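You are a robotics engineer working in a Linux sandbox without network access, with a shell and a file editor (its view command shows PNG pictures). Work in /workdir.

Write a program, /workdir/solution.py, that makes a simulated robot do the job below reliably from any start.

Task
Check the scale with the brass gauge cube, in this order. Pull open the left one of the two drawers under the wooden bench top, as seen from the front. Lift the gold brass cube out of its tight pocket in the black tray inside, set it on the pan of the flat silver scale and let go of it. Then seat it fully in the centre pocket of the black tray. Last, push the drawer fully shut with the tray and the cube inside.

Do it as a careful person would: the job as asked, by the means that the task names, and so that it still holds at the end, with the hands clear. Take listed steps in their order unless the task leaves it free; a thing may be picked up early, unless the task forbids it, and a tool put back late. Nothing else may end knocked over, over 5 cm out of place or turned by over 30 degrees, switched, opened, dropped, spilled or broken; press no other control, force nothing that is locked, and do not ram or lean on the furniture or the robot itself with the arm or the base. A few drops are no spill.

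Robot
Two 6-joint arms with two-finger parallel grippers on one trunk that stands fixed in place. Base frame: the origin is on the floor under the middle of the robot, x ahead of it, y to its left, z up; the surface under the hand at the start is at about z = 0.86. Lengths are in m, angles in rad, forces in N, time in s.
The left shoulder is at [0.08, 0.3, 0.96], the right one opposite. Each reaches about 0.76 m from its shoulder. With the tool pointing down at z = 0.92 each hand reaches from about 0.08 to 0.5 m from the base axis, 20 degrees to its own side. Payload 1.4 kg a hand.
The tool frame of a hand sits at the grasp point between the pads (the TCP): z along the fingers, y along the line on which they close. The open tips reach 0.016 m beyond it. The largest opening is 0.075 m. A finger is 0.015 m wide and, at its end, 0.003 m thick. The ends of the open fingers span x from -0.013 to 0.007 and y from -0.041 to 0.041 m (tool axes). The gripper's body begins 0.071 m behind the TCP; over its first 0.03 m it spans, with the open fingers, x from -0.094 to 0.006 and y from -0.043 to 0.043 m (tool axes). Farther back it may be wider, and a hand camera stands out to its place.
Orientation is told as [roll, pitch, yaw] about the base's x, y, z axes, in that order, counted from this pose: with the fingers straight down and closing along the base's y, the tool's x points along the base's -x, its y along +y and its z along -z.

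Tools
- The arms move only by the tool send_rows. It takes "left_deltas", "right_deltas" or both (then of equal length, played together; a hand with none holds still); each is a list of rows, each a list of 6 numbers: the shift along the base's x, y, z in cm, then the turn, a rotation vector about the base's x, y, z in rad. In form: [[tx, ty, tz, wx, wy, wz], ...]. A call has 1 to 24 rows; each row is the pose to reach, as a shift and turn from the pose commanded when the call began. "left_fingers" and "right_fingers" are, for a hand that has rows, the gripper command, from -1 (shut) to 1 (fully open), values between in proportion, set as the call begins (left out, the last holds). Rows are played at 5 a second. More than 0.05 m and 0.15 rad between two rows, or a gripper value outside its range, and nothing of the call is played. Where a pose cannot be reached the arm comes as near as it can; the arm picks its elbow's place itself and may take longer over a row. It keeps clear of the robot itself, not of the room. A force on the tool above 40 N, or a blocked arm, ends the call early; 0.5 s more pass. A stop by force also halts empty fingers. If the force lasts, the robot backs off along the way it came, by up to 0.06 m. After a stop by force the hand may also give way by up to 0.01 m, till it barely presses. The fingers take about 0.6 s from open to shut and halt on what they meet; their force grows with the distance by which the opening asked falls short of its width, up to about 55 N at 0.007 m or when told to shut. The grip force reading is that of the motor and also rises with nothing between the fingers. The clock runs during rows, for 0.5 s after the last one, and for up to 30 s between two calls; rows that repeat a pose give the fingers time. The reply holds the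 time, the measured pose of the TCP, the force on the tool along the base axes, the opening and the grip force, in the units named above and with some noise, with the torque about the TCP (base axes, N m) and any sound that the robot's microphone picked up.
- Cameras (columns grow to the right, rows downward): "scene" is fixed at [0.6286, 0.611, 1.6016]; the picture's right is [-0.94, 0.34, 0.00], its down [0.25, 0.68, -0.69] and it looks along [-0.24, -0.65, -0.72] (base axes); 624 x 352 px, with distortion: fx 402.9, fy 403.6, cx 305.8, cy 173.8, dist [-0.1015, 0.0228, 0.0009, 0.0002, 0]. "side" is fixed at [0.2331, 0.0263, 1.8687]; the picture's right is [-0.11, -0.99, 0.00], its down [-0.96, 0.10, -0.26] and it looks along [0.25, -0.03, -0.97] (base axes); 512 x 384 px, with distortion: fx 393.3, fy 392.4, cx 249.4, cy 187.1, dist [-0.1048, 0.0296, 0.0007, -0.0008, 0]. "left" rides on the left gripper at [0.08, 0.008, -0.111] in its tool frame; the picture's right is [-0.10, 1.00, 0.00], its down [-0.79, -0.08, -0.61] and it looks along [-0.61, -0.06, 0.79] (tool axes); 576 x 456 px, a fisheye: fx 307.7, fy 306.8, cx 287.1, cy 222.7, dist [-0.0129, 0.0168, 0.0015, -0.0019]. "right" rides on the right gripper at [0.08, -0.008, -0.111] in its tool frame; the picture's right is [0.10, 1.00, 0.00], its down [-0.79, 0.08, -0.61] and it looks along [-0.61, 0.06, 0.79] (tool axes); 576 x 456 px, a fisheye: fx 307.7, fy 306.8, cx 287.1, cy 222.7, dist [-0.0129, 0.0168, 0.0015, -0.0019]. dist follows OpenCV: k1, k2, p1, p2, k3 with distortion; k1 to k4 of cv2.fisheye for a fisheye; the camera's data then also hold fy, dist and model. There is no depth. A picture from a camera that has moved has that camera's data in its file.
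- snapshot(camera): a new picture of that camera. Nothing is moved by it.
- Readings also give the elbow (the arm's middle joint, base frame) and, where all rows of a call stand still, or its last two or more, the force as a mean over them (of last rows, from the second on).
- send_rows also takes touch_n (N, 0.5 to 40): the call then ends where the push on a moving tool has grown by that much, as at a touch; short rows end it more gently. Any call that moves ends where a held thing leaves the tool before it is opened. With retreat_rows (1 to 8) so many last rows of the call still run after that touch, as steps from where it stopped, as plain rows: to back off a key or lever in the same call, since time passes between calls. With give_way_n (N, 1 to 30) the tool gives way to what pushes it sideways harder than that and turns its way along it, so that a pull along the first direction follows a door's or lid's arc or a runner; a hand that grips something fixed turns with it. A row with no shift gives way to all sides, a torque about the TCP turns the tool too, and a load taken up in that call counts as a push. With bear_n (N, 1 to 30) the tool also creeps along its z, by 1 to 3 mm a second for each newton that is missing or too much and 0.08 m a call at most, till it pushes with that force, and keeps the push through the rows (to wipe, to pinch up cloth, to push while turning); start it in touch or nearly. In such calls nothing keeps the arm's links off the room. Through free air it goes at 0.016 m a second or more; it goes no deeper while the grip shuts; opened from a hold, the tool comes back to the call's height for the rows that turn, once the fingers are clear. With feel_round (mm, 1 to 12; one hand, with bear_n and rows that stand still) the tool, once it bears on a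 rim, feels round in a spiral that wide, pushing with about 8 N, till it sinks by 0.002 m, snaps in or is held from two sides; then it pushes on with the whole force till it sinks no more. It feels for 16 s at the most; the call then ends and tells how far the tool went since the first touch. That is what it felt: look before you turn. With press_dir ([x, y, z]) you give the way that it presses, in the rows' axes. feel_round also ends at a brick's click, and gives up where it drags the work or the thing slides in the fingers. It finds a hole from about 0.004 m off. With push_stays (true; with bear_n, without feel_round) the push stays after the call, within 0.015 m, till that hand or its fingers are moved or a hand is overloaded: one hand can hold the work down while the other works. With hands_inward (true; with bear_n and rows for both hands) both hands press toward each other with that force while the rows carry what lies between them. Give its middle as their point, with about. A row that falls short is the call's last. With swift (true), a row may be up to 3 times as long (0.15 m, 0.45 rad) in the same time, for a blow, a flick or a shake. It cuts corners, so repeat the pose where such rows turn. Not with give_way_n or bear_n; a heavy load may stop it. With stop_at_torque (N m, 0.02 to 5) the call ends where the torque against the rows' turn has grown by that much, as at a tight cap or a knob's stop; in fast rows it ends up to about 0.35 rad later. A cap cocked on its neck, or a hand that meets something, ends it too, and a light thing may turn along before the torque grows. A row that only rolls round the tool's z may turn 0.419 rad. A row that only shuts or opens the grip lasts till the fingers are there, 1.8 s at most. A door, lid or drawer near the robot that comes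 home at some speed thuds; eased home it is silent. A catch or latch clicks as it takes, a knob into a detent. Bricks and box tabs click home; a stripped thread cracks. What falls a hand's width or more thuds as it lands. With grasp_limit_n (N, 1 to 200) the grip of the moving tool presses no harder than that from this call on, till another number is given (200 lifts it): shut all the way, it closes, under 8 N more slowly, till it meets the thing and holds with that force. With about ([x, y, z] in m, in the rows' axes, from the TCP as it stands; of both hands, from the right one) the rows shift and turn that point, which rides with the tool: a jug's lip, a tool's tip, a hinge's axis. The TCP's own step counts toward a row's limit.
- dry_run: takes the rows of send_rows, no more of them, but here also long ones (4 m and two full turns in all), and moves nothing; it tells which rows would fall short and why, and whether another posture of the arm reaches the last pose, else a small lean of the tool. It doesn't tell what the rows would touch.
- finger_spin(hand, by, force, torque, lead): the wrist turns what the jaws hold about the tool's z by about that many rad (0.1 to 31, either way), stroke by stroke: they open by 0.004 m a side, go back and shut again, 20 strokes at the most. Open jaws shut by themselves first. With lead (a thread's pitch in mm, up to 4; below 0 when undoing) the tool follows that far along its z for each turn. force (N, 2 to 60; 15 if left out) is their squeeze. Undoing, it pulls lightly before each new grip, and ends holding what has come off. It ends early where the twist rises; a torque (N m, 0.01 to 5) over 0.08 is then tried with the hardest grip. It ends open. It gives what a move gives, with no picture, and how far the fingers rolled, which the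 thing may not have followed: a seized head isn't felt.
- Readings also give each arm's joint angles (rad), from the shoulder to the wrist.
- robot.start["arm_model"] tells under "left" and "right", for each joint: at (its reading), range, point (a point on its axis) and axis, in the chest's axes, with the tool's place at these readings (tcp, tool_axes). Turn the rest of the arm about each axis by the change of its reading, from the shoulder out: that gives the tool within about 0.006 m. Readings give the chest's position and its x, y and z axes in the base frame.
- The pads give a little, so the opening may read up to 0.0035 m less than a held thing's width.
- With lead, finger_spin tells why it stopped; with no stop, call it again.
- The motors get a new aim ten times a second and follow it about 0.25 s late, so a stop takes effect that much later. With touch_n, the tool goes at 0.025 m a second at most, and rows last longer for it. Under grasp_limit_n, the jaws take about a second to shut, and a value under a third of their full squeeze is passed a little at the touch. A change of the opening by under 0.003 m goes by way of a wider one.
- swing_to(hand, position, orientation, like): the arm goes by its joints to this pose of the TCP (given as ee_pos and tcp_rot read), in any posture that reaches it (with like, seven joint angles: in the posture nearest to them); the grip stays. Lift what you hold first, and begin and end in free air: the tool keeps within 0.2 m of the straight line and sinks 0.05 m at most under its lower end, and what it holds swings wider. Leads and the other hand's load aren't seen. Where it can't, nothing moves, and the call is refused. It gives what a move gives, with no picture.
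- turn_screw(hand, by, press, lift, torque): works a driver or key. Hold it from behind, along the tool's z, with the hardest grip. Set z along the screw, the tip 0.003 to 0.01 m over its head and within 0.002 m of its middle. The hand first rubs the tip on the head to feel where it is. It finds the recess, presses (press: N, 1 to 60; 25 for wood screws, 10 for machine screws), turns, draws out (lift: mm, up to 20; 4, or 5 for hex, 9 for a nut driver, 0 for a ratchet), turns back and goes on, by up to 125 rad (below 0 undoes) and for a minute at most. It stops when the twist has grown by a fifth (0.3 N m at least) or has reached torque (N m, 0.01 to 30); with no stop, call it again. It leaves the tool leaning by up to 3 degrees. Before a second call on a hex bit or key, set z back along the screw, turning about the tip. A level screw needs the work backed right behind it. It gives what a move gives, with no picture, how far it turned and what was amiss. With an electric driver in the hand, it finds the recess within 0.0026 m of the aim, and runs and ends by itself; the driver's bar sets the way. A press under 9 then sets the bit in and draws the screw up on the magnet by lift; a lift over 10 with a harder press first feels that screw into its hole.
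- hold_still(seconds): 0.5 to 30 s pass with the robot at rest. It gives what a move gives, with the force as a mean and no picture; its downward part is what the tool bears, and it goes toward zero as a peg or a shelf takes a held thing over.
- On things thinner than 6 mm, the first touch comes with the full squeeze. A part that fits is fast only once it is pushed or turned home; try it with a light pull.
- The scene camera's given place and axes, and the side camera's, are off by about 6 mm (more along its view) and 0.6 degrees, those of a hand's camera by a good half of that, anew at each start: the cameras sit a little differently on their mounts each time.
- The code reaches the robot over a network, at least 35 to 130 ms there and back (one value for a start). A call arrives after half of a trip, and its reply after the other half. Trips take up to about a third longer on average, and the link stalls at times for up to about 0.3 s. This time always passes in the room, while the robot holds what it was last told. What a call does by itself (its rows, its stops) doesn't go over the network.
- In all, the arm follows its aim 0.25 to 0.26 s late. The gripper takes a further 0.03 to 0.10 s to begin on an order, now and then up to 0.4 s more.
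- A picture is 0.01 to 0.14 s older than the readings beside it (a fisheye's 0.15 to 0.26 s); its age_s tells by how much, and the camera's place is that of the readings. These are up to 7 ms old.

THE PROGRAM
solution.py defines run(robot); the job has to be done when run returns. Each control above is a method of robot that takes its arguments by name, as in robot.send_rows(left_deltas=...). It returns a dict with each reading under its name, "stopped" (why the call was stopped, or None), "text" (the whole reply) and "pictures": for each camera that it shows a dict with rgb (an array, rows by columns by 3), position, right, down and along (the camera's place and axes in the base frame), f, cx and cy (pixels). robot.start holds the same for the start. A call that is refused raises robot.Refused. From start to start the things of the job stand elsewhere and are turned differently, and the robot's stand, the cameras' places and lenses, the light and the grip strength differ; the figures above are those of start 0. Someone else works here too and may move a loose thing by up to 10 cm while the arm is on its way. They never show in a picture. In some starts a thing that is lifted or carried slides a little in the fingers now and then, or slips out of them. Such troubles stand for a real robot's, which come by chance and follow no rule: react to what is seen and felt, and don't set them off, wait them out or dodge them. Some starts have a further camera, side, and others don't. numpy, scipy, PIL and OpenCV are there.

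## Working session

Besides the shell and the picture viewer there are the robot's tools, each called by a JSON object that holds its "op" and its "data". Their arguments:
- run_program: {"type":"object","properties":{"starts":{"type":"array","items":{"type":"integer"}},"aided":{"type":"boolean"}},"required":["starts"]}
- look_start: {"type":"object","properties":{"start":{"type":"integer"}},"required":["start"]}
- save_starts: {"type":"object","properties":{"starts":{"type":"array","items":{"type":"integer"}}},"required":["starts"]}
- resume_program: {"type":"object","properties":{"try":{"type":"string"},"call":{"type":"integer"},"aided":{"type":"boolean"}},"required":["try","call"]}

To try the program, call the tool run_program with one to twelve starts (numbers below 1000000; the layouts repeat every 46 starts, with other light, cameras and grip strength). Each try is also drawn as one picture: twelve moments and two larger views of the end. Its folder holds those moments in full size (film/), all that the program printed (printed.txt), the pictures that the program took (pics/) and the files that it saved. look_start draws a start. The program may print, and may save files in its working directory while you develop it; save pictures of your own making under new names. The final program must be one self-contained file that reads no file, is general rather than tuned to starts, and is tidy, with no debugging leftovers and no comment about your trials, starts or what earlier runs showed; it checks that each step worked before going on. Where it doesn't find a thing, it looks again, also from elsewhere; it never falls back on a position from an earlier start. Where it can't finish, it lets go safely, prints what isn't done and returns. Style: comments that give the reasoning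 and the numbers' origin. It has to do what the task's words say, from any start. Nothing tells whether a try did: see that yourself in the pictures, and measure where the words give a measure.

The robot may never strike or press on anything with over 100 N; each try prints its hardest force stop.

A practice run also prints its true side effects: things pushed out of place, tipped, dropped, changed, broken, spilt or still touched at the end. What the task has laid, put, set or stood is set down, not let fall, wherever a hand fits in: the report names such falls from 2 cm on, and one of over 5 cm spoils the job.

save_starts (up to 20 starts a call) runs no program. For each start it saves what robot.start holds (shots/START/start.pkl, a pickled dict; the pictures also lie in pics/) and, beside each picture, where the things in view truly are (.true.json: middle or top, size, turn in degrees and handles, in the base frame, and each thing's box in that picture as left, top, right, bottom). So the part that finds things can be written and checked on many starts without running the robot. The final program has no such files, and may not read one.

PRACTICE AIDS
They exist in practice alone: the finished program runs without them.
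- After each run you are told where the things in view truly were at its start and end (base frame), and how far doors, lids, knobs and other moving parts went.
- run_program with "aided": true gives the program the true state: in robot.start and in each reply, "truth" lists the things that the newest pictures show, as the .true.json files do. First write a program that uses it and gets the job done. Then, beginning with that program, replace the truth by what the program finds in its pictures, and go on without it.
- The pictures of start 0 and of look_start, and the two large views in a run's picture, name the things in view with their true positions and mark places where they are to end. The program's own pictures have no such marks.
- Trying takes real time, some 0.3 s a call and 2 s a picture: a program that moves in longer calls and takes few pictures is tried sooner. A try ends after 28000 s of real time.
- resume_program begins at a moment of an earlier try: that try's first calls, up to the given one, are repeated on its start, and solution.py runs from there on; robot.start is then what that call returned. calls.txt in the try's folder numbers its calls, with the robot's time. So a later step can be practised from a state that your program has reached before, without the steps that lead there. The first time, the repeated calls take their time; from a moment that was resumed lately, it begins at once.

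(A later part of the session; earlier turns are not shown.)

```bash
cd /workdir && cat build.sh && wc -l src/[0-9]*.py && cat src/10_geometry.py src/20_world.py src/30_vision.py
```

```text
cd /workdir; cat src/[0-9][0-9]_*.py > final.py; if [ "$1" = final ]; then cp final.py solution.py; else cat final.py tools/devlog.py > solution.py; fi; python3 -c "import solution"; python3 -m pyflakes final.py 2>/dev/null
   84 src/10_geometry.py
   28 src/20_world.py
  257 src/30_vision.py
   81 src/35_finding.py
   78 src/36_bench.py
   78 src/40_arm.py
  109 src/50_room.py
  231 src/60_motion.py
  107 src/70_plan.py
   92 src/72_transfer.py
  435 src/80_job.py
   18 src/90_run.py
 1598 total
import copy
import itertools
import time
from typing import NamedTuple

import cv2
import numpy as np
from scipy.spatial.transform import Rotation

# ---------------------------------------------------------------------------
# Poses
# ---------------------------------------------------------------------------

DEG = np.pi / 180
FORWARD, LEFTWARD, UP = np.eye(3)
TOOL_DOWN = np.diag([-1.0, 1.0, -1.0])  # the tool's axes at roll = pitch = yaw = 0


def about(axis, angle):
    """Rotation matrices about axis 0, 1 or 2, for one angle or an array of them."""
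    angle = np.asarray(angle, float)
    i, j = (axis + 1) % 3, (axis + 2) % 3
    R = np.zeros(angle.shape + (3, 3))
    R[..., axis, axis] = 1
    R[..., i, i] = R[..., j, j] = np.cos(angle)
    R[..., j, i] = np.sin(angle)
    R[..., i, j] = -np.sin(angle)
    return R


def turn(vector):
    return Rotation.from_rotvec(np.array(vector, float)).as_matrix()


def turn_vector(R):
    return Rotation.from_matrix(R).as_rotvec()


def unit(vectors):
    return vectors / np.maximum(np.linalg.norm(vectors, axis=-1, keepdims=True), 1e-12)


def wrapped(angle, period=2 * np.pi):
    return (angle + period / 2) % period - period / 2


class Pose(NamedTuple):
    """A frame: its origin p, and its axes as the columns of R."""
    p: np.ndarray
    R: np.ndarray

    def place(self, points):
        return np.asarray(points, float) @ self.R.T + self.p

    def local(self, points):
        return (np.asarray(points, float) - self.p) @ self.R

    def __matmul__(self, other):
        return Pose(self.place(other.p), self.R @ other.R)

    def inverse(self):
        return Pose(-self.p @ self.R, self.R.T)

    def shifted(self, by):
        return Pose(self.p + by, self.R)

    @property
    def yaw(self):
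        return np.arctan2(self.R[1, 0] - self.R[0, 1], self.R[0, 0] + self.R[1, 1])


def upright(p, yaw=0.0):
    return Pose(np.array(p, float), about(2, yaw))


def pointing(yaw, tilt):
    """Tool axes with the fingers tilted from straight down toward the heading yaw.
    The jaws close level, and the hand's camera hangs on the side opposite the heading."""
    return about(2, yaw) @ about(1, -np.asarray(tilt)) @ TOOL_DOWN


def corners(low, high):
    return np.array(list(itertools.product(*zip(low, high))), float)


# ---------------------------------------------------------------------------
# Sizes of the things (m).  Where they stand is always found in the pictures.
# ---------------------------------------------------------------------------

# The bench's frame lies on the floor under the middle of the shut left handle:
# x runs into the bench, y to the left as seen from the front.
BENCH_TOP, SLAB_BOTTOM = 0.86, 0.825
BENCH_EDGE = -0.016                     # the top overhangs the handle by this much
BENCH_LEFT_END = 0.446
HANDLE_HEIGHT, HANDLE_LENGTH = 0.758, 0.128
PANEL_FRONT, PANEL_BACK = 0.037, 0.055  # the two faces of the drawer's front panel
PANEL_BOTTOM, PANEL_TOP = 0.70, 0.815
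RAIL_FRONT, RAIL_BOTTOM = 0.067, 0.68   # the frame's rail under the drawers
DRAWER_HALF_WIDTH = 0.33                # to the inner faces of its side walls
DRAWER_FLOOR, WALL_TOP = 0.707, 0.795
DRAWER_TRAVEL = 0.445

CUBE, CUBE_ROUNDING = 0.025, 0.001
CUBE_DARK_RIM = 0.0003                  # so much of its rounded edges does not show as gold
# The tray's frame lies in the middle of its top face; it has 3 x 3 pockets.
TRAY_SIDE, TRAY_THICKNESS = 0.136, 0.011
POCKET_PITCH, POCKET_SIDE, POCKET_DEPTH = 0.042, 0.028, 0.003
TRAY_TOP = DRAWER_FLOOR + TRAY_THICKNESS
# The scale's frame lies in the middle of its top face, with x away from the display.
SCALE_SIZE, SCALE_TOP, SCALE_PLATE = (0.22, 0.17), 0.878, 0.004
PAN_MIDDLE, PAN_SIZE = np.array([0.018, 0.0, 0.0]), np.array([0.146, 0.14])


# ---------------------------------------------------------------------------
# Pictures
# ---------------------------------------------------------------------------

# The corners of one finger in the tool's frame, with y counted from its pad.
FINGER = np.array([[0.007, 0, 0.016], [-0.013, 0, 0.016], [0.007, 0.003, 0.016],
                   [-0.013, 0.003, 0.016], [0.007, 0.022, -0.045], [-0.032, 0, -0.014],
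                   [0.007, 0, -0.058], [0.007, 0.022, -0.058], [-0.09, 0, -0.038],
                   [-0.09, 0.022, -0.038]])


class View:
    """One picture, with its camera's place as the robot reckons it."""

    def __init__(self, picture, tool=None, gap=None):
        self.eye = np.array(picture["position"], float)
        self.axes = np.array([picture[name] for name in ("right", "down", "along")], float)
        self.focal = np.array([picture["f"], picture.get("fy", picture["f"])])
        self.middle = np.array([picture["cx"], picture["cy"]])
        self.dist = np.r_[picture.get("dist", []), np.zeros(5)][:5]
        self.fisheye = picture.get("model") == "fisheye"
        self.rgb = cv2.GaussianBlur(picture["rgb"].astype(np.float32), (0, 0), 0.6)
        red, green, blue = np.moveaxis(self.rgb, -1, 0)
        grey = (red + green + blue) / 3
        # Shadows scale a picture, so edges are weighed by ratios: the log of the
        # brightness, and the share of red over blue (high for wood, highest for brass).
        self.light = np.log(grey + 8)
        self.warmth = (red - blue) / (red + blue + 16)
        self.wood = np.log(np.maximum(red - blue, 0) + 25)
        self.free = np.pad(np.ones((grey.shape[0] - 6, grey.shape[1] - 6), np.float32), 3)
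        if self.fisheye:  # the lens leaves the picture's corners black
            rows, columns = np.indices(grey.shape)
            self.free[np.hypot(columns - self.middle[0], rows - self.middle[1]) > 315] = 0
        self.whole = self.free.copy()
        if tool is not None:
            for side in (1, -1):
                self.hide(tool.place((FINGER + [0, gap / 2, 0]) * [1, side, 1]))
            self.hide(tool.place(corners((-0.094, -0.06, -0.11), (0.007, 0.06, -0.055))))

    def project(self, points):
        x, y, z = np.moveaxis((np.asarray(points, float) - self.eye) @ self.axes.T, -1, 0)
        k = self.dist
        if self.fisheye:
            radius = np.maximum(np.hypot(x, y), 1e-9)
            angle = np.arctan2(radius, z)
            s = angle * (1 + np.polyval([k[3], k[2], k[1], k[0], 0], angle ** 2)) / radius
            flat, ahead = np.stack([x * s, y * s], -1), angle < 1.7
        else:
            x, y = x / np.maximum(z, 1e-3), y / np.maximum(z, 1e-3)
            r2 = x * x + y * y
            s = 1 + np.polyval([k[4], k[1], k[0], 0], r2)
            flat = np.stack([x * s + 2 * k[2] * x * y + k[3] * (r2 + 2 * x * x),
                             y * s + 2 * k[3] * x * y + k[2] * (r2 + 2 * y * y)], -1)
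            ahead = (z > 0.01) & (r2 < 2.5)
        return np.where(ahead[..., None], flat * self.focal + self.middle, -1000.0)

    def ray(self, pixel):
        K = np.array([[self.focal[0], 0, self.middle[0]], [0, self.focal[1], self.middle[1]],
                      [0, 0, 1]])
        pixel = np.array(pixel, float).reshape(1, 1, 2)
        flat = (cv2.fisheye.undistortPoints(pixel, K, self.dist[:4]) if self.fisheye
                else cv2.undistortPoints(pixel, K, self.dist))
        return unit(np.r_[flat.ravel(), 1] @ self.axes)

    def hide(self, solid, rim=6):
        """Mark what lies behind a convex solid as unusable; the rim (px) allows for
        the camera's seat on its mount."""
        mix = np.linspace(0, 1, 6)[:, None, None, None]  # a fisheye bends the edges
        pixels = self.project(mix * solid + (1 - mix) * solid[:, None]).reshape(-1, 2)
        hull = cv2.convexHull(pixels[pixels[:, 0] > -1000].round().astype(np.int32))
        cv2.fillConvexPoly(self.free, hull, 0)
        cv2.polylines(self.free, [hull], True, 0, 2 * rim + 1)


def sample(image, pixels):
    """The image's values at an array of (column, row) pairs; zero outside it."""
    grid = np.asarray(pixels, np.float32).reshape(len(pixels), -1, 2)
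    values = cv2.remap(image, grid, None, cv2.INTER_LINEAR)
    return values.reshape(pixels.shape[:-1] + image.shape[2:])


def find_rectangle(view, image, step, size, guess, span, yaws, cell=0.002):
    """Search the level plane through guess for a rectangle that is lower in image than its
    surroundings, by about step.  Gives its pose and the share of its outline that shows."""
    half = np.round(np.array(size) / 2 / cell).astype(int)
    strip, count = 4, int(span / cell)
    x, y = [np.arange(-n, n + 1) * cell for n in half + count + strip]
    grid = np.stack(np.broadcast_arrays(x[:, None], y, 0.0), -1)
    best = (guess, 0.0)
    for yaw in yaws:
        frame = upright(guess.p, guess.yaw + yaw)
        pixels = view.project(frame.place(grid))
        values, free = sample(image, pixels), sample(view.free, pixels)
        score = 0
        for axis, side in itertools.product((0, 1), (1, -1)):
            out, back = (np.roll(values, -s * side * strip // 2, axis) for s in (1, -1))
            rise = np.clip((out - back) / step, -0.5, 1)
            rise *= np.roll(free, strip // 2, axis) * np.roll(free, -strip // 2, axis)
            length = 2 * half[1 - axis] + 1
            along = cv2.blur(rise, (length, 3) if axis == 0 else (3, length))
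            score = score + np.roll(along, -side * half[axis], axis) / 4
        inner = tuple(slice(n + strip, -n - strip) for n in half)
        at = np.unravel_index(np.argmax(score[inner]), score[inner].shape)
        if score[inner][at] > best[1]:
            best = (Pose(frame.place(grid[inner][at]), frame.R), float(score[inner][at]))
    return best


def edge(start, end, rising, step, count):
    """Rows of (point, direction, the way in which the image rises across it, usual rise)."""
    start, end = np.array(start, float), np.array(end, float)
    points = start + (np.arange(count)[:, None] + 0.5) / count * (end - start)
    return np.c_[points, np.tile(np.r_[unit(end - start), rising, step], (count, 1))]


def edge_profiles(view, image, usable, edges, pose, reach):
    """For each edge point in view: how clear an edge (0 to 1) lies at each half pixel across
    it, out to reach, and how many pixels it moves across by a shift and a turn of the model."""
    points, usual = edges[:, :3], edges[:, 9:]
    pixels = view.project(pose.place(points))
    jacobian = 1e4 * (view.project(pose.place(points[:, None] + 1e-4 * np.eye(3))) - pixels[:, None])
    along, rising = (np.einsum("nk,nkp->np", edges[:, k:k + 3], jacobian) for k in (3, 6))
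    along = unit(along)
    across = unit(rising - along * np.sum(rising * along, -1, keepdims=True))
    line = pixels[:, None] + np.arange(-reach - 1, reach + 1.01, 0.5)[:, None] * across[:, None]
    profile = sample(image, line + along[:, None]) + sample(image, line - along[:, None])
    free = sample(usable, line) > 0.99
    rise = np.maximum(profile[:, 4:] - profile[:, :-4], 0) * free[:, 4:] * free[:, :-4] / 2
    seen, slopes = free[:, 2 * reach + 2], np.einsum("nkp,np->nk", jacobian, across)
    # The ratio keeps a harsh edge from outweighing faint ones, and leaves each peak in place.
    return np.float32(rise / (rise + usual / 2))[seen], np.c_[slopes, np.cross(points, slopes)][seen]


def fit_edges(view, image, edges_from, guess, shift, lean, reach, usable=None):
    """Move a model from guess until its edges lie on the picture's.  shift and lean say how
    far off the guess may be, per axis of the model, and reach how far that is in pixels.
    A swarm of poses is scattered ever less widely over ever less blurred edges, and the best
    are kept.  Gives the pose and its support, the share of its edge points that show."""
    spread = np.r_[np.broadcast_to(shift, 3), np.broadcast_to(lean, 3)]
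    random, swarm = np.random.default_rng(0), np.zeros((40, 6))
    for blur in np.geomspace(reach / 4, 0.15, 18):
        change = swarm[0]
        pose = guess @ Pose(change[:3], turn(change[3:]))
        clear, slopes = edge_profiles(view, image, view.free if usable is None else usable,
                                      edges_from(pose.local(view.eye)), pose, reach)
        if len(clear) < 15:
            return guess, 0.0
        width = 2 * int(blur) + 1
        table = cv2.blur(cv2.dilate(clear, np.ones((1, width))), (width, 1))
        scatter = np.linalg.inv(slopes.T @ slopes / len(slopes) / blur ** 2 + np.diag(spread ** -2.0))
        steps = random.multivariate_normal(np.zeros(6), scatter, (20, 40))
        swarm = (swarm + steps * np.linspace(0, 1.5, 20)[:, None, None]).reshape(-1, 6)
        columns = 2 * ((swarm - change) @ slopes.T + reach)
        scores = sample(table, np.stack(np.broadcast_arrays(columns, np.arange(len(clear))), -1)).mean(1)
        swarm = swarm[np.argsort(0.002 * np.sum((swarm / spread) ** 2, 1) - scores)[:40]]
    change = swarm.mean(0)
    return guess @ Pose(change[:3], turn(change[3:])), float(np.mean(clear[:, 2 * reach] > 0.4))


def slide_edges(view, image, edges, guess, shifts, yaws=(0.0,), width=0.002):
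    """Try a model at each shift and yaw from guess.  Gives the pose at which its edges show
    best, and how well, from 0 to 1; edges mostly out of view count for less."""
    best = (guess, 0.0)
    for yaw in yaws:
        frame = guess @ upright((0, 0, 0), yaw)
        points = edges[:, :3] + np.asarray(shifts)[:, None]
        high, low = (view.project(frame.place(points + sign * width * edges[:, 6:9]))
                     for sign in (1, -1))
        seen = sample(view.free, high) * sample(view.free, low)
        rise = np.tanh((sample(image, high) - sample(image, low)) / edges[:, 9])
        scores = np.sum(rise * seen, 1) / np.maximum(seen.sum(1), len(edges) / 3)
        if scores.max() > best[1]:
            best = (frame @ upright(shifts[np.argmax(scores)]), float(scores.max()))
    return best


SIDES = [(np.array([x, y, 0.0]), np.array([-y, x, 0.0]))
         for x, y in ((1, 0), (0, 1), (-1, 0), (0, -1))]  # (outward, along) of a square


def tray_outline(eye):
    """The dark tray against the lighter floor.  Its sides and its pockets' walls are darker
    still, so each that faces the eye, and is at least a pixel wide, gives two edges."""
    edges, half = [], TRAY_SIDE / 2
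    for out, along in SIDES:
        edges.append(edge(out * half - along * half, out * half + along * half,
                          -out if eye @ out > half else out, 0.15, 20))
        walls = [(out * half, half, TRAY_THICKNESS, 0, 20)] + [
            (POCKET_PITCH * np.array([row, column, 0]) - out * POCKET_SIDE / 2,
             POCKET_SIDE * 0.45, POCKET_DEPTH, 1, 4) for row in (-1, 0, 1) for column in (-1, 0, 1)]
        for top, reach, height, with_rim, count in walls:
            if height * (eye - top) @ out / np.sum((eye - top) ** 2) > with_rim / 300:
                edges += [edge(middle - along * reach, middle + along * reach, rising, 0.15, count)
                          for middle, rising in ((top - height * UP, out), (top, -out))[:1 + with_rim]]
    return np.vstack(edges)


def scale_outline(eye):
    """The grey plate against the wood, without its rounded corners."""
    edges, half = [], np.r_[np.array(SCALE_SIZE) / 2, 0]
    for out, along in SIDES:
        middle = out * half - UP * SCALE_PLATE * (eye @ out > abs(out @ half))
        reach = along * (abs(along @ half) - 0.02)
        edges.append(edge(middle - reach, middle + reach, out, 0.05, 24))
    return np.vstack(edges)


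def gold_patches(view):
    """Middles and areas (px) of the patches that have the colour of brass: both red and
    green far above blue.  On this measure wood stays under 0.22 and brass is over 0.35."""
    red, green, blue = np.moveaxis(view.rgb, -1, 0)
    gold = (np.minimum(red, 1.1 * green) - blue) / (red + blue + 16) * (red > 0.97 * green)
    count, labels, stats, _ = cv2.connectedComponentsWithStats((gold > 0.27).astype(np.uint8))
    patches = []
    for label in np.flatnonzero(stats[1:, cv2.CC_STAT_AREA] >= 12) + 1:
        # A glint bleaches part of a face, so take the patch's convex hull.
        hull = cv2.convexHull(cv2.findNonZero((labels == label).astype(np.uint8)))
        moments = cv2.moments(hull)
        if moments["m00"] > 0:
            patches.append((np.array([moments["m10"], moments["m01"]]) / moments["m00"],
                            moments["m00"] + cv2.arcLength(hull, True) / 2))
    return patches


def fit_cube(view, guess, shift, lean):
    """Fit the cube's outline, and the creases between its faces, to the picture."""
    red, green, blue = np.moveaxis(view.rgb, -1, 0)
    radius = np.linalg.norm(view.project(guess.p + CUBE * view.axes[0]) - view.project(guess.p))
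    angles = np.linspace(0, 2 * np.pi, 60)
    ring = view.project(guess.p) + 1.1 * radius * np.c_[np.cos(angles), np.sin(angles)]
    # Linear in the colours, so that blur does not shift its edges, and zero on the
    # background.  A face that mirrors a lamp turns white, and counts by its brightness.
    gold = np.maximum(red - blue - np.median(sample(view.warmth, ring)) * (red + blue),
                      0.6 * (green - 1.6 * np.percentile(sample(green, ring), 80)))
    normals = np.vstack([np.eye(3), -np.eye(3)])
    shade = sample(green, view.project(guess.place(normals * CUBE / 2)))

    def cube_edges(eye):
        facing = np.sum(unit(eye - normals * CUBE / 2) * normals, 1)
        edges = []
        for a, b in itertools.permutations(range(6), 2):
            along, out = np.cross(normals[a], normals[b]), normals[a] + normals[b]
            if facing[a] < 0 or not along.any():
                continue
            axis, half = out * (CUBE / 2 - CUBE_ROUNDING - CUBE_DARK_RIM), along * CUBE * 0.42
            if facing[b] < 0:
                sideways = unit(np.cross(eye - axis, along))
                middle = axis + CUBE_ROUNDING * sideways * np.sign(sideways @ out)
                edges.append(edge(middle - half, middle + half, -out, 12, 8))
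            elif shade[a] > shade[b] + 15 and min(facing[a], facing[b]) > 0.25:
                middle = axis + CUBE_ROUNDING * unit(out)
                edges.append(edge(middle - half, middle + half, normals[a] - normals[b], 30, 6))
        return np.vstack(edges)

    return fit_edges(view, gold, cube_edges, guess, shift, lean, int(0.4 * radius) + 3, view.whole)
```

```bash
cd /workdir && cat src/35_finding.py src/36_bench.py src/40_arm.py src/50_room.py
```

```text
# ---------------------------------------------------------------------------
# Finding the things.  Poses go in and come out in the frame of the view's camera data.
# ---------------------------------------------------------------------------

def find_flat(view, image, step, size, outline, guess, span):
    """Fit a flat thing that lies at guess, or within span of it; None if it does not show."""
    starts = [guess]
    if span:
        starts.append(find_rectangle(view, image, step, size, guess, span,
                                     np.arange(-40, 46, 10) * DEG, max(size) / 70)[0])
    # A hand's camera is up to some centimetres and degrees off its reckoned pose.
    reach = int(np.clip(0.025 * view.focal[0] / np.linalg.norm(guess.p - view.eye), 8, 48))
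    pose, support = max((fit_edges(view, image, outline, start, 0.015 if span else 0.008, 3 * DEG, reach)
                         for start in starts), key=lambda fit: fit[1])
    return pose if support > 0.6 else None


def find_tray(view, guess, span):
    return find_flat(view, view.light, 0.25, (TRAY_SIDE, TRAY_SIDE), tray_outline, guess, span)


def find_scale(view, guess, span):
    return find_flat(view, view.warmth, 0.12, SCALE_SIZE, scale_outline, guess, span)


def find_cube(view, guess, span, lean, yaws=(0,)):
    """Look for the cube within span of guess, and turned from it by about lean, per axis,
    around one of yaws (degrees).  Its range comes from its apparent size, to about 2 %."""
    best, up = (None, 0.6), guess.R[:, 2]
    for pixel, area in gold_patches(view):
        ray = view.ray(pixel)
        way = up if ray @ up < -0.3 else ray  # a flat view cannot be ranged by the height
        reach = (guess.p - view.eye) @ way / (ray @ way)
        middle = view.eye + reach * ray
        face = (view.focal[0] * CUBE / reach) ** 2
        if reach < 0 or np.linalg.norm(middle - guess.p) > span or not 0.15 < area / face < 3:
            continue
        for yaw in yaws:
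            fit = fit_cube(view, Pose(middle, guess.R @ about(2, yaw * DEG)), 0.06 * reach, lean)
            best = max(best, fit, key=lambda fit: fit[1])
    return best[0]


def squared(pose, like):
    """The one of a square thing's four poses that is turned least from like."""
    quarters = np.round((like.inverse() @ pose).yaw / (np.pi / 2))
    return Pose(pose.p, pose.R @ about(2, -quarters * np.pi / 2))


SHIFTS = np.arange(-0.04, 0.041, 0.002)[:, None]


def register_top(view, bench):
    """Line the bench's frame up with the front edge of its wooden top, if that shows."""
    height = SLAB_BOTTOM if bench.local(view.eye)[0] < BENCH_EDGE else BENCH_TOP
    slab = edge((BENCH_EDGE, -0.4, height), (BENCH_EDGE, 0.4, height), (1, 0, 1), 0.08, 80)
    pose, score = slide_edges(view, view.warmth, slab, bench, SHIFTS * FORWARD,
                              np.arange(-4, 4.1, 1) * DEG)
    return pose if score > 0.2 else bench


def register_drawer(view, bench, opening):
    """Line the bench's frame up with its top and the open drawer's walls.
    Gives that frame and the opening; what does not show stays as it was."""
    bench = register_top(view, bench)
    # The walls' tops are lighter than their inner faces, and so is the floor.
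    front, walls = PANEL_BACK - opening + 0.03, []
    for side in (1, -1):
        y = side * DRAWER_HALF_WIDTH
        walls += [edge((front, y, WALL_TOP), (-0.04, y, WALL_TOP), (0, side, 0), 0.1, 30),
                  edge((front, y, DRAWER_FLOOR), (-0.04, y, DRAWER_FLOOR), (0, -side, 0), 0.1, 30)]
    pose, score = slide_edges(view, view.light, np.vstack(walls), bench, SHIFTS * LEFTWARD)
    bench = pose if score > 0.4 else bench
    x = PANEL_BACK - opening
    panel = edge((x, -0.3, PANEL_TOP), (x, 0.3, PANEL_TOP), -FORWARD, 0.1, 60)
    pose, score = slide_edges(view, view.light, panel, bench, SHIFTS * FORWARD, width=0.0015)
    if score > 0.4:
        opening = min(opening - bench.local(pose.p)[0], DRAWER_TRAVEL)
    return bench, opening


def find_bench(view):
    """A first guess at the bench's frame from the longest edge of wood that faces the robot.
    Its origin is not yet at the handle, but where that edge comes nearest."""
    slab = edge((BENCH_EDGE, -0.7, 0.843), (BENCH_EDGE, 0.7, 0.843), (1, 0, 0.5), 0.25, 70)
    bench, score = slide_edges(view, view.wood, slab, upright((0, 0, 0)),
                               np.arange(0.25, 0.95, 0.01)[:, None] * FORWARD,
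                               np.arange(-80, 81, 2) * DEG, 0.02)
    return register_top(view, bench) if score > 0.3 else None


def find_left_end(view, bench):
    """The bench's frame, laid on the front of its top and on that front's left end; or None."""
    slab = edge((BENCH_EDGE, -0.6, SLAB_BOTTOM), (BENCH_EDGE, 0.6, SLAB_BOTTOM), UP, 0.08, 60)
    bench = bench @ upright(bench.local(view.eye) * LEFTWARD)
    bench, score = slide_edges(view, view.warmth, slab, bench, 3 * SHIFTS * UP,
                               np.arange(-12, 12.1, 1) * DEG, 0.008)
    along = np.arange(-1, 1, 0.005)
    pixels = view.project(bench.place(along[:, None] * LEFTWARD + [BENCH_EDGE, 0, 0.845]))
    votes = np.sign(sample(view.warmth, pixels) - 0.08) * sample(view.free, pixels)
    end = np.argmax(np.cumsum(votes))  # the split with most wood on its right and least on its left
    if score < 0.4 or votes[max(end - 40, 0):end].sum() < 25 or votes[end + 1:end + 13].sum() > -8:
        return None
    return bench @ upright((0, along[end] - BENCH_LEFT_END, 0))


def front_edges(eye):
    """The long edges of the bench's front, seen from near the handle: the wooden top's
    face and underside, and the lower end of the dark grey below them."""
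    def slope(x, z):
        return (z - eye[2]) / (x - eye[0])

    lowest = min((PANEL_FRONT, PANEL_BOTTOM), (RAIL_FRONT, RAIL_BOTTOM), key=lambda e: slope(*e))
    lines = [(BENCH_EDGE, SLAB_BOTTOM, UP), (*lowest, -UP)]
    if eye[2] < BENCH_TOP:
        lines.append((BENCH_EDGE, BENCH_TOP, -UP))
    if slope(PANEL_FRONT, PANEL_TOP) < slope(BENCH_EDGE, SLAB_BOTTOM):
        lines.append((PANEL_FRONT, PANEL_TOP, UP))
    return np.vstack([edge((x, -0.2, z), (x, 0.2, z), rising, 0.25, 50) for x, z, rising in lines])


def register_front(view, bench):
    """Line the bench's frame up with its front, in all but its place along that; or None."""
    image = view.wood + np.minimum(view.light, np.percentile(view.light, 70))
    middle = upright(HANDLE_HEIGHT * UP)

    def edges_from(eye):
        return front_edges(eye + middle.p) - np.r_[middle.p, np.zeros(7)]

    shifts = np.array(list(itertools.product(np.arange(-0.05, 0.1, 0.004), [0],
                                             np.arange(-0.06, 0.061, 0.003))))
    guess = bench @ middle
    rough, _ = slide_edges(view, image, edges_from(guess.local(view.eye)), guess, shifts,
                           np.arange(-6, 7, 3) * DEG, 0.003)
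    pose, support = max((fit_edges(view, image, edges_from, start, (0.02, 0.001, 0.02), 3 * DEG, 48)
                         for start in (guess, rough)), key=lambda fit: fit[1])
    return pose @ middle.inverse() if support > 0.5 else None


def find_handle(view, bench, span):
    """The bench's frame, moved along the front by up to span onto the handle; or None.
    The chrome's glints and dark streaks stand out from the plain panel around it."""
    busy = abs(view.light - cv2.GaussianBlur(view.light, (0, 0), 2))
    busy = cv2.GaussianBlur(np.minimum(busy, 0.1), (0, 0), 2)
    half = HANDLE_LENGTH / 2
    bow = np.vstack([np.linspace((0, -half, 0), (0, half, 0), 24),
                     *(np.linspace((0, y, 0), (PANEL_FRONT, y, 0), 6) for y in (-half, half))])
    beside = np.vstack([np.linspace((0, y + 0.015 * np.sign(y), 0), (0, 2 * y, 0), 12)
                        for y in (-half, half)])
    shifts = np.array(list(itertools.product([0], np.arange(-span, span, 0.003), SHIFTS[:, 0] / 2)))
    means = []
    for points in (bow, beside):
        pixels = view.project(bench.place(points + shifts[:, None] + HANDLE_HEIGHT * UP))
        free = sample(view.free, pixels)
        means.append(np.sum(sample(busy, pixels) * free, 1) / np.maximum(free.sum(1), 0.8 * len(points)))
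    best = np.argmax(means[0] - means[1])
    return bench @ upright(shifts[best]) if means[0][best] - means[1][best] > 0.02 else None

# ---------------------------------------------------------------------------
# The arms' build (lengths and ranges from the robot's arm model)
# ---------------------------------------------------------------------------

SIGN = {"left": 1, "right": -1}
SHOULDER = {side: np.array([0.06, 0.3 * sign, 0.96]) for side, sign in SIGN.items()}
SHOULDER_OFFSET, UPPER_ARM, WRIST_LINK = 0.02, 0.264, 0.074
FOREARM, FOREARM_CRANK = np.hypot(0.245, 0.06), np.arctan2(0.06, 0.245)
WRIST_TO_TCP = np.array([0.044, 0, 0.1663])
# Joints: heading, lift, elbow bend, nod, sway, roll.
JOINT_LOW = np.array([-2.5, -1.535, 0, -1.535, -1.535, -2.059])
JOINT_HIGH = np.array([2.5, 2.059, 2.81, 1.535, 1.535, 2.059])


def joints_for(side, P, R):
    """Joint angles for tool poses, and the room left: the angle to the nearest joint limit,
    where a centimetre of spare reach counts as 0.2 rad.  Negative means out of reach."""
    wrist = P - R @ WRIST_TO_TCP - SHOULDER[side]
    heading = np.arctan2(wrist[..., 1], wrist[..., 0])
    M = about(2, -heading) @ R @ TOOL_DOWN
    pitch = np.arctan2(M[..., 0, 2], M[..., 2, 2])
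    sway = -np.arcsin(np.clip(M[..., 1, 2], -1, 1))
    roll = np.arctan2(M[..., 1, 0], M[..., 1, 1])
    out = np.hypot(wrist[..., 0], wrist[..., 1]) - SHOULDER_OFFSET + WRIST_LINK * np.sin(pitch)
    up = wrist[..., 2] + WRIST_LINK * np.cos(pitch)
    span = np.hypot(out, up)
    bend = np.arccos(np.clip((span ** 2 - UPPER_ARM ** 2 - FOREARM ** 2)
                             / (2 * UPPER_ARM * FOREARM), -1, 1))
    lift = np.arctan2(out, up) - np.arctan2(FOREARM * np.sin(bend),
                                            UPPER_ARM + FOREARM * np.cos(bend))
    nod = wrapped(pitch - lift - bend - FOREARM_CRANK + np.pi)
    joints = np.stack([heading, lift, bend, nod, sway, roll], -1)
    room = np.minimum(joints - JOINT_LOW, JOINT_HIGH - joints)
    room[..., 2] = np.minimum(20 * (UPPER_ARM + FOREARM - span), JOINT_HIGH[2] - bend)
    return joints, room.min(-1)


def chain(side, joints):
    """Tool places and axes for joint angles, and points along the arm."""
    heading, lift, bend, nod, sway, roll = np.moveaxis(joints, -1, 0)
    pitch = nod + lift + bend + FOREARM_CRANK - np.pi
    plane = about(2, heading)

    def way(angle):
        return plane[..., 0] * np.sin(angle)[..., None] + UP * np.cos(angle)[..., None]

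    elbow = SHOULDER[side] + SHOULDER_OFFSET * plane[..., 0] + UPPER_ARM * way(lift)
    knuckle = elbow + FOREARM * way(lift + bend)
    wrist = knuckle - WRIST_LINK * way(pitch)
    motor = wrist + 0.06 * way(pitch + np.pi / 2)
    R = plane @ about(1, pitch) @ about(0, sway) @ about(2, roll) @ TOOL_DOWN
    along = [elbow + share * (knuckle - elbow) for share in (0, 0.25, 0.5, 0.75, 1)]
    return wrist + R @ WRIST_TO_TCP, R, np.stack(along + [wrist, motor], -2)


ARM_RADII = [0.05, 0.04, 0.04, 0.04, 0.05, 0.04, 0.04]
# Balls (x, y, z, radius) in the tool's frame that cover a finger (y from its pad; the
# first two are its tip), and the gripper's body with the camera on its stalk.
FINGER_BALLS = np.array([[0.003, 0.001, 0.012, 0.004], [-0.009, 0.001, 0.012, 0.004],
                         [-0.001, 0.005, -0.018, 0.008], [-0.026, 0.005, -0.02, 0.008],
                         [-0.004, 0.011, -0.046, 0.012], [-0.045, 0.011, -0.04, 0.012],
                         [-0.08, 0.011, -0.049, 0.012]])
BODY_BALLS = np.array([[x, y, -0.078, 0.021] for x in (-0.014, -0.074) for y in (-0.026, 0.026)]
                      + [[-0.044, 0, z, 0.031] for z in (-0.105, -0.135)]
                      + [[x, 0, -0.117, 0.012] for x in (0.0, 0.03, 0.055)]
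                      + [[0.085, 0, -0.118, 0.021]])
TIPS, FINGERS = 4, 2 * len(FINGER_BALLS)  # so many of an arm's balls come first


def balls(side, joints, gap):
    """Middles and radii of balls that cover the arm at these joint angles."""
    P, R, arm = chain(side, joints)
    fingers = (FINGER_BALLS + [0, gap / 2, 0, 0])[:, None] * [[1, 1, 1, 1], [1, -1, 1, 1]]
    hand = np.vstack([fingers.reshape(-1, 4), BODY_BALLS])
    middles = P[..., None, :] + hand[:, :3] @ np.swapaxes(R, -1, -2)
    return np.concatenate([middles, arm], -2), np.r_[hand[:, 3], ARM_RADII]


# ---------------------------------------------------------------------------
# Obstacles
# ---------------------------------------------------------------------------

# Boxes as (low corner, high corner).  The robot's own: shoulder beam, column and mast.
TRUNK = [((-0.07, -0.425, 0.81), (0.167, 0.425, 0.89)), ((-0.07, -0.07, 0), (0.07, 0.07, 0.81)),
         ((-0.06, -0.03, 0.89), (0.0, 0.03, 2.0))]
# The bench: its top, what is under it, the second drawer's handle, and the tall
# instruments along its back.
BENCH = [((BENCH_EDGE, -1.2, SLAB_BOTTOM), (0.8, BENCH_LEFT_END, BENCH_TOP)),
         ((PANEL_FRONT, -1.2, 0), (0.8, BENCH_LEFT_END, SLAB_BOTTOM)),
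         ((-0.006, -0.78, 0.745), (PANEL_FRONT, -0.64, 0.77)),
         ((0.28, -1.2, BENCH_TOP), (0.8, BENCH_LEFT_END, 1.4))]
DRAWER = [((PANEL_FRONT, -0.35, PANEL_BOTTOM), (PANEL_BACK, 0.35, PANEL_TOP)),
          ((PANEL_BACK, -0.34, PANEL_BOTTOM), (0.55, -DRAWER_HALF_WIDTH, WALL_TOP)),
          ((PANEL_BACK, DRAWER_HALF_WIDTH, PANEL_BOTTOM), (0.55, 0.34, WALL_TOP)),
          ((PANEL_BACK, -0.34, PANEL_BOTTOM), (0.55, 0.34, DRAWER_FLOOR))]
HANDLE = [((-0.006, -0.07, 0.745), (PANEL_FRONT, 0.07, 0.77))]
# The tray is as high as the cubes in it, and the scale as its button.
TRAY = [((-TRAY_SIDE / 2, -TRAY_SIDE / 2, -TRAY_THICKNESS),
         (TRAY_SIDE / 2, TRAY_SIDE / 2, CUBE - POCKET_DEPTH))]
SCALE = [((-SCALE_SIZE[0] / 2, -SCALE_SIZE[1] / 2, BENCH_TOP - SCALE_TOP),
          (SCALE_SIZE[0] / 2, SCALE_SIZE[1] / 2, 0.003))]


def distance(points, boxes):
    """From each point to the nearest box; negative inside one."""
    nearest = np.inf
    for low, high in boxes:
        x, y, z = (np.maximum(a - points[..., i], points[..., i] - b)
                   for i, (a, b) in enumerate(zip(low, high)))
        outside = np.sqrt(np.maximum(x, 0) ** 2 + np.maximum(y, 0) ** 2 + np.maximum(z, 0) ** 2)
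        nearest = np.minimum(nearest, outside + np.minimum(np.maximum(np.maximum(x, y), z), 0))
    return nearest


class Stand:
    """The tray or the scale: a flat thing for the cube to stand on, by which a hand also
    takes its bearings.  Its top, the cube's foot on it and the ground round it are heights."""

    def __init__(self, name, find, boxes, top, foot, ground):
        self.name, self.find, self.boxes = name, find, boxes
        self.top, self.foot, self.ground = top, foot, ground
        self.pose, self.lost = None, True

    def put(self, pose):
        self.pose, self.lost = upright([*pose.p[:2], self.top], pose.yaw), False

    def footing(self, point):
        """The height at which a cube at this point stands."""
        on_it = self.pose is not None and distance(self.pose.local(point) * [1, 1, 0], self.boxes) < 0
        return self.foot if on_it else self.ground


class Room:
    """What is known of the workplace.  Places of things are kept in the bench's frame."""

    def __init__(self):
        self.opening = 0.0
        self.tray = Stand("tray", find_tray, TRAY, TRAY_TOP, TRAY_TOP - POCKET_DEPTH, DRAWER_FLOOR)
        self.scale = Stand("scale", find_scale, SCALE, SCALE_TOP, SCALE_TOP, BENCH_TOP)
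        self.cube = None
        self.arms = []

    def stand_near(self, point):
        return self.scale if point[2] > SLAB_BOTTOM else self.tray

    def slide_to(self, opening):
        """Note a new opening of the drawer; what lies in it goes along."""
        by, self.opening = (self.opening - opening) * FORWARD, opening
        if self.tray.pose is not None:
            self.tray.pose = self.tray.pose.shifted(by)
        if self.cube is not None and self.cube.p[2] < SLAB_BOTTOM:
            self.cube = self.cube.shifted(by)

    def clearance(self, arm, joints, gap, working=False, opening=None):
        """The least distance of the arm from anything, for each set of joint angles.
        At work, the fingertips may touch, and the fingers may go between the cubes."""
        middles, radii = balls(arm.side, joints, gap)
        on_bench = arm.bench.local(middles)
        opening = np.asarray(self.opening if opening is None else opening)
        in_drawer = on_bench + opening[..., None, None] * FORWARD
        # The controller keeps a centimetre or so from the trunk by itself.
        found = [distance(middles, TRUNK) - 0.01, distance(on_bench, BENCH + self.clutter()),
                 distance(in_drawer, DRAWER)]
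        fine = [distance(in_drawer, HANDLE)]
        for stand, group in ((self.tray, fine), (self.scale, found)):
            if stand.pose is not None:
                group.append(distance(stand.pose.local(on_bench), stand.boxes))
        found = np.min(found, 0)
        first = FINGERS if working else 0
        found[..., first:] = np.minimum(found, np.min(fine, 0))[..., first:]
        return (found - radii)[..., TIPS if working else 0:].min(-1)

    def clutter(self):
        """Hand tools up to 0.09 m high may lie on the top, except right beside the scale."""
        spans = [(-1.2, BENCH_LEFT_END)]
        if self.scale.pose is not None:
            middle = self.scale.pose.p[1]
            spans = [(-1.2, middle - 0.22), (middle + 0.33, BENCH_LEFT_END)]
        return [((0.0, low, BENCH_TOP), (0.8, high, BENCH_TOP + 0.09)) for low, high in spans]

    def overhang(self, points):
        """How far points lie outside the ground plan of the open drawer and the top behind it."""
        side = DRAWER_HALF_WIDTH - 0.04
        plan = [((PANEL_BACK - self.opening + 0.04, -side, 0), (0.8, side, 2)),
                ((BENCH_EDGE + 0.04, -1.2, 0), (0.8, side, 2))]
        return np.maximum(distance(points, plan), 0)
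```

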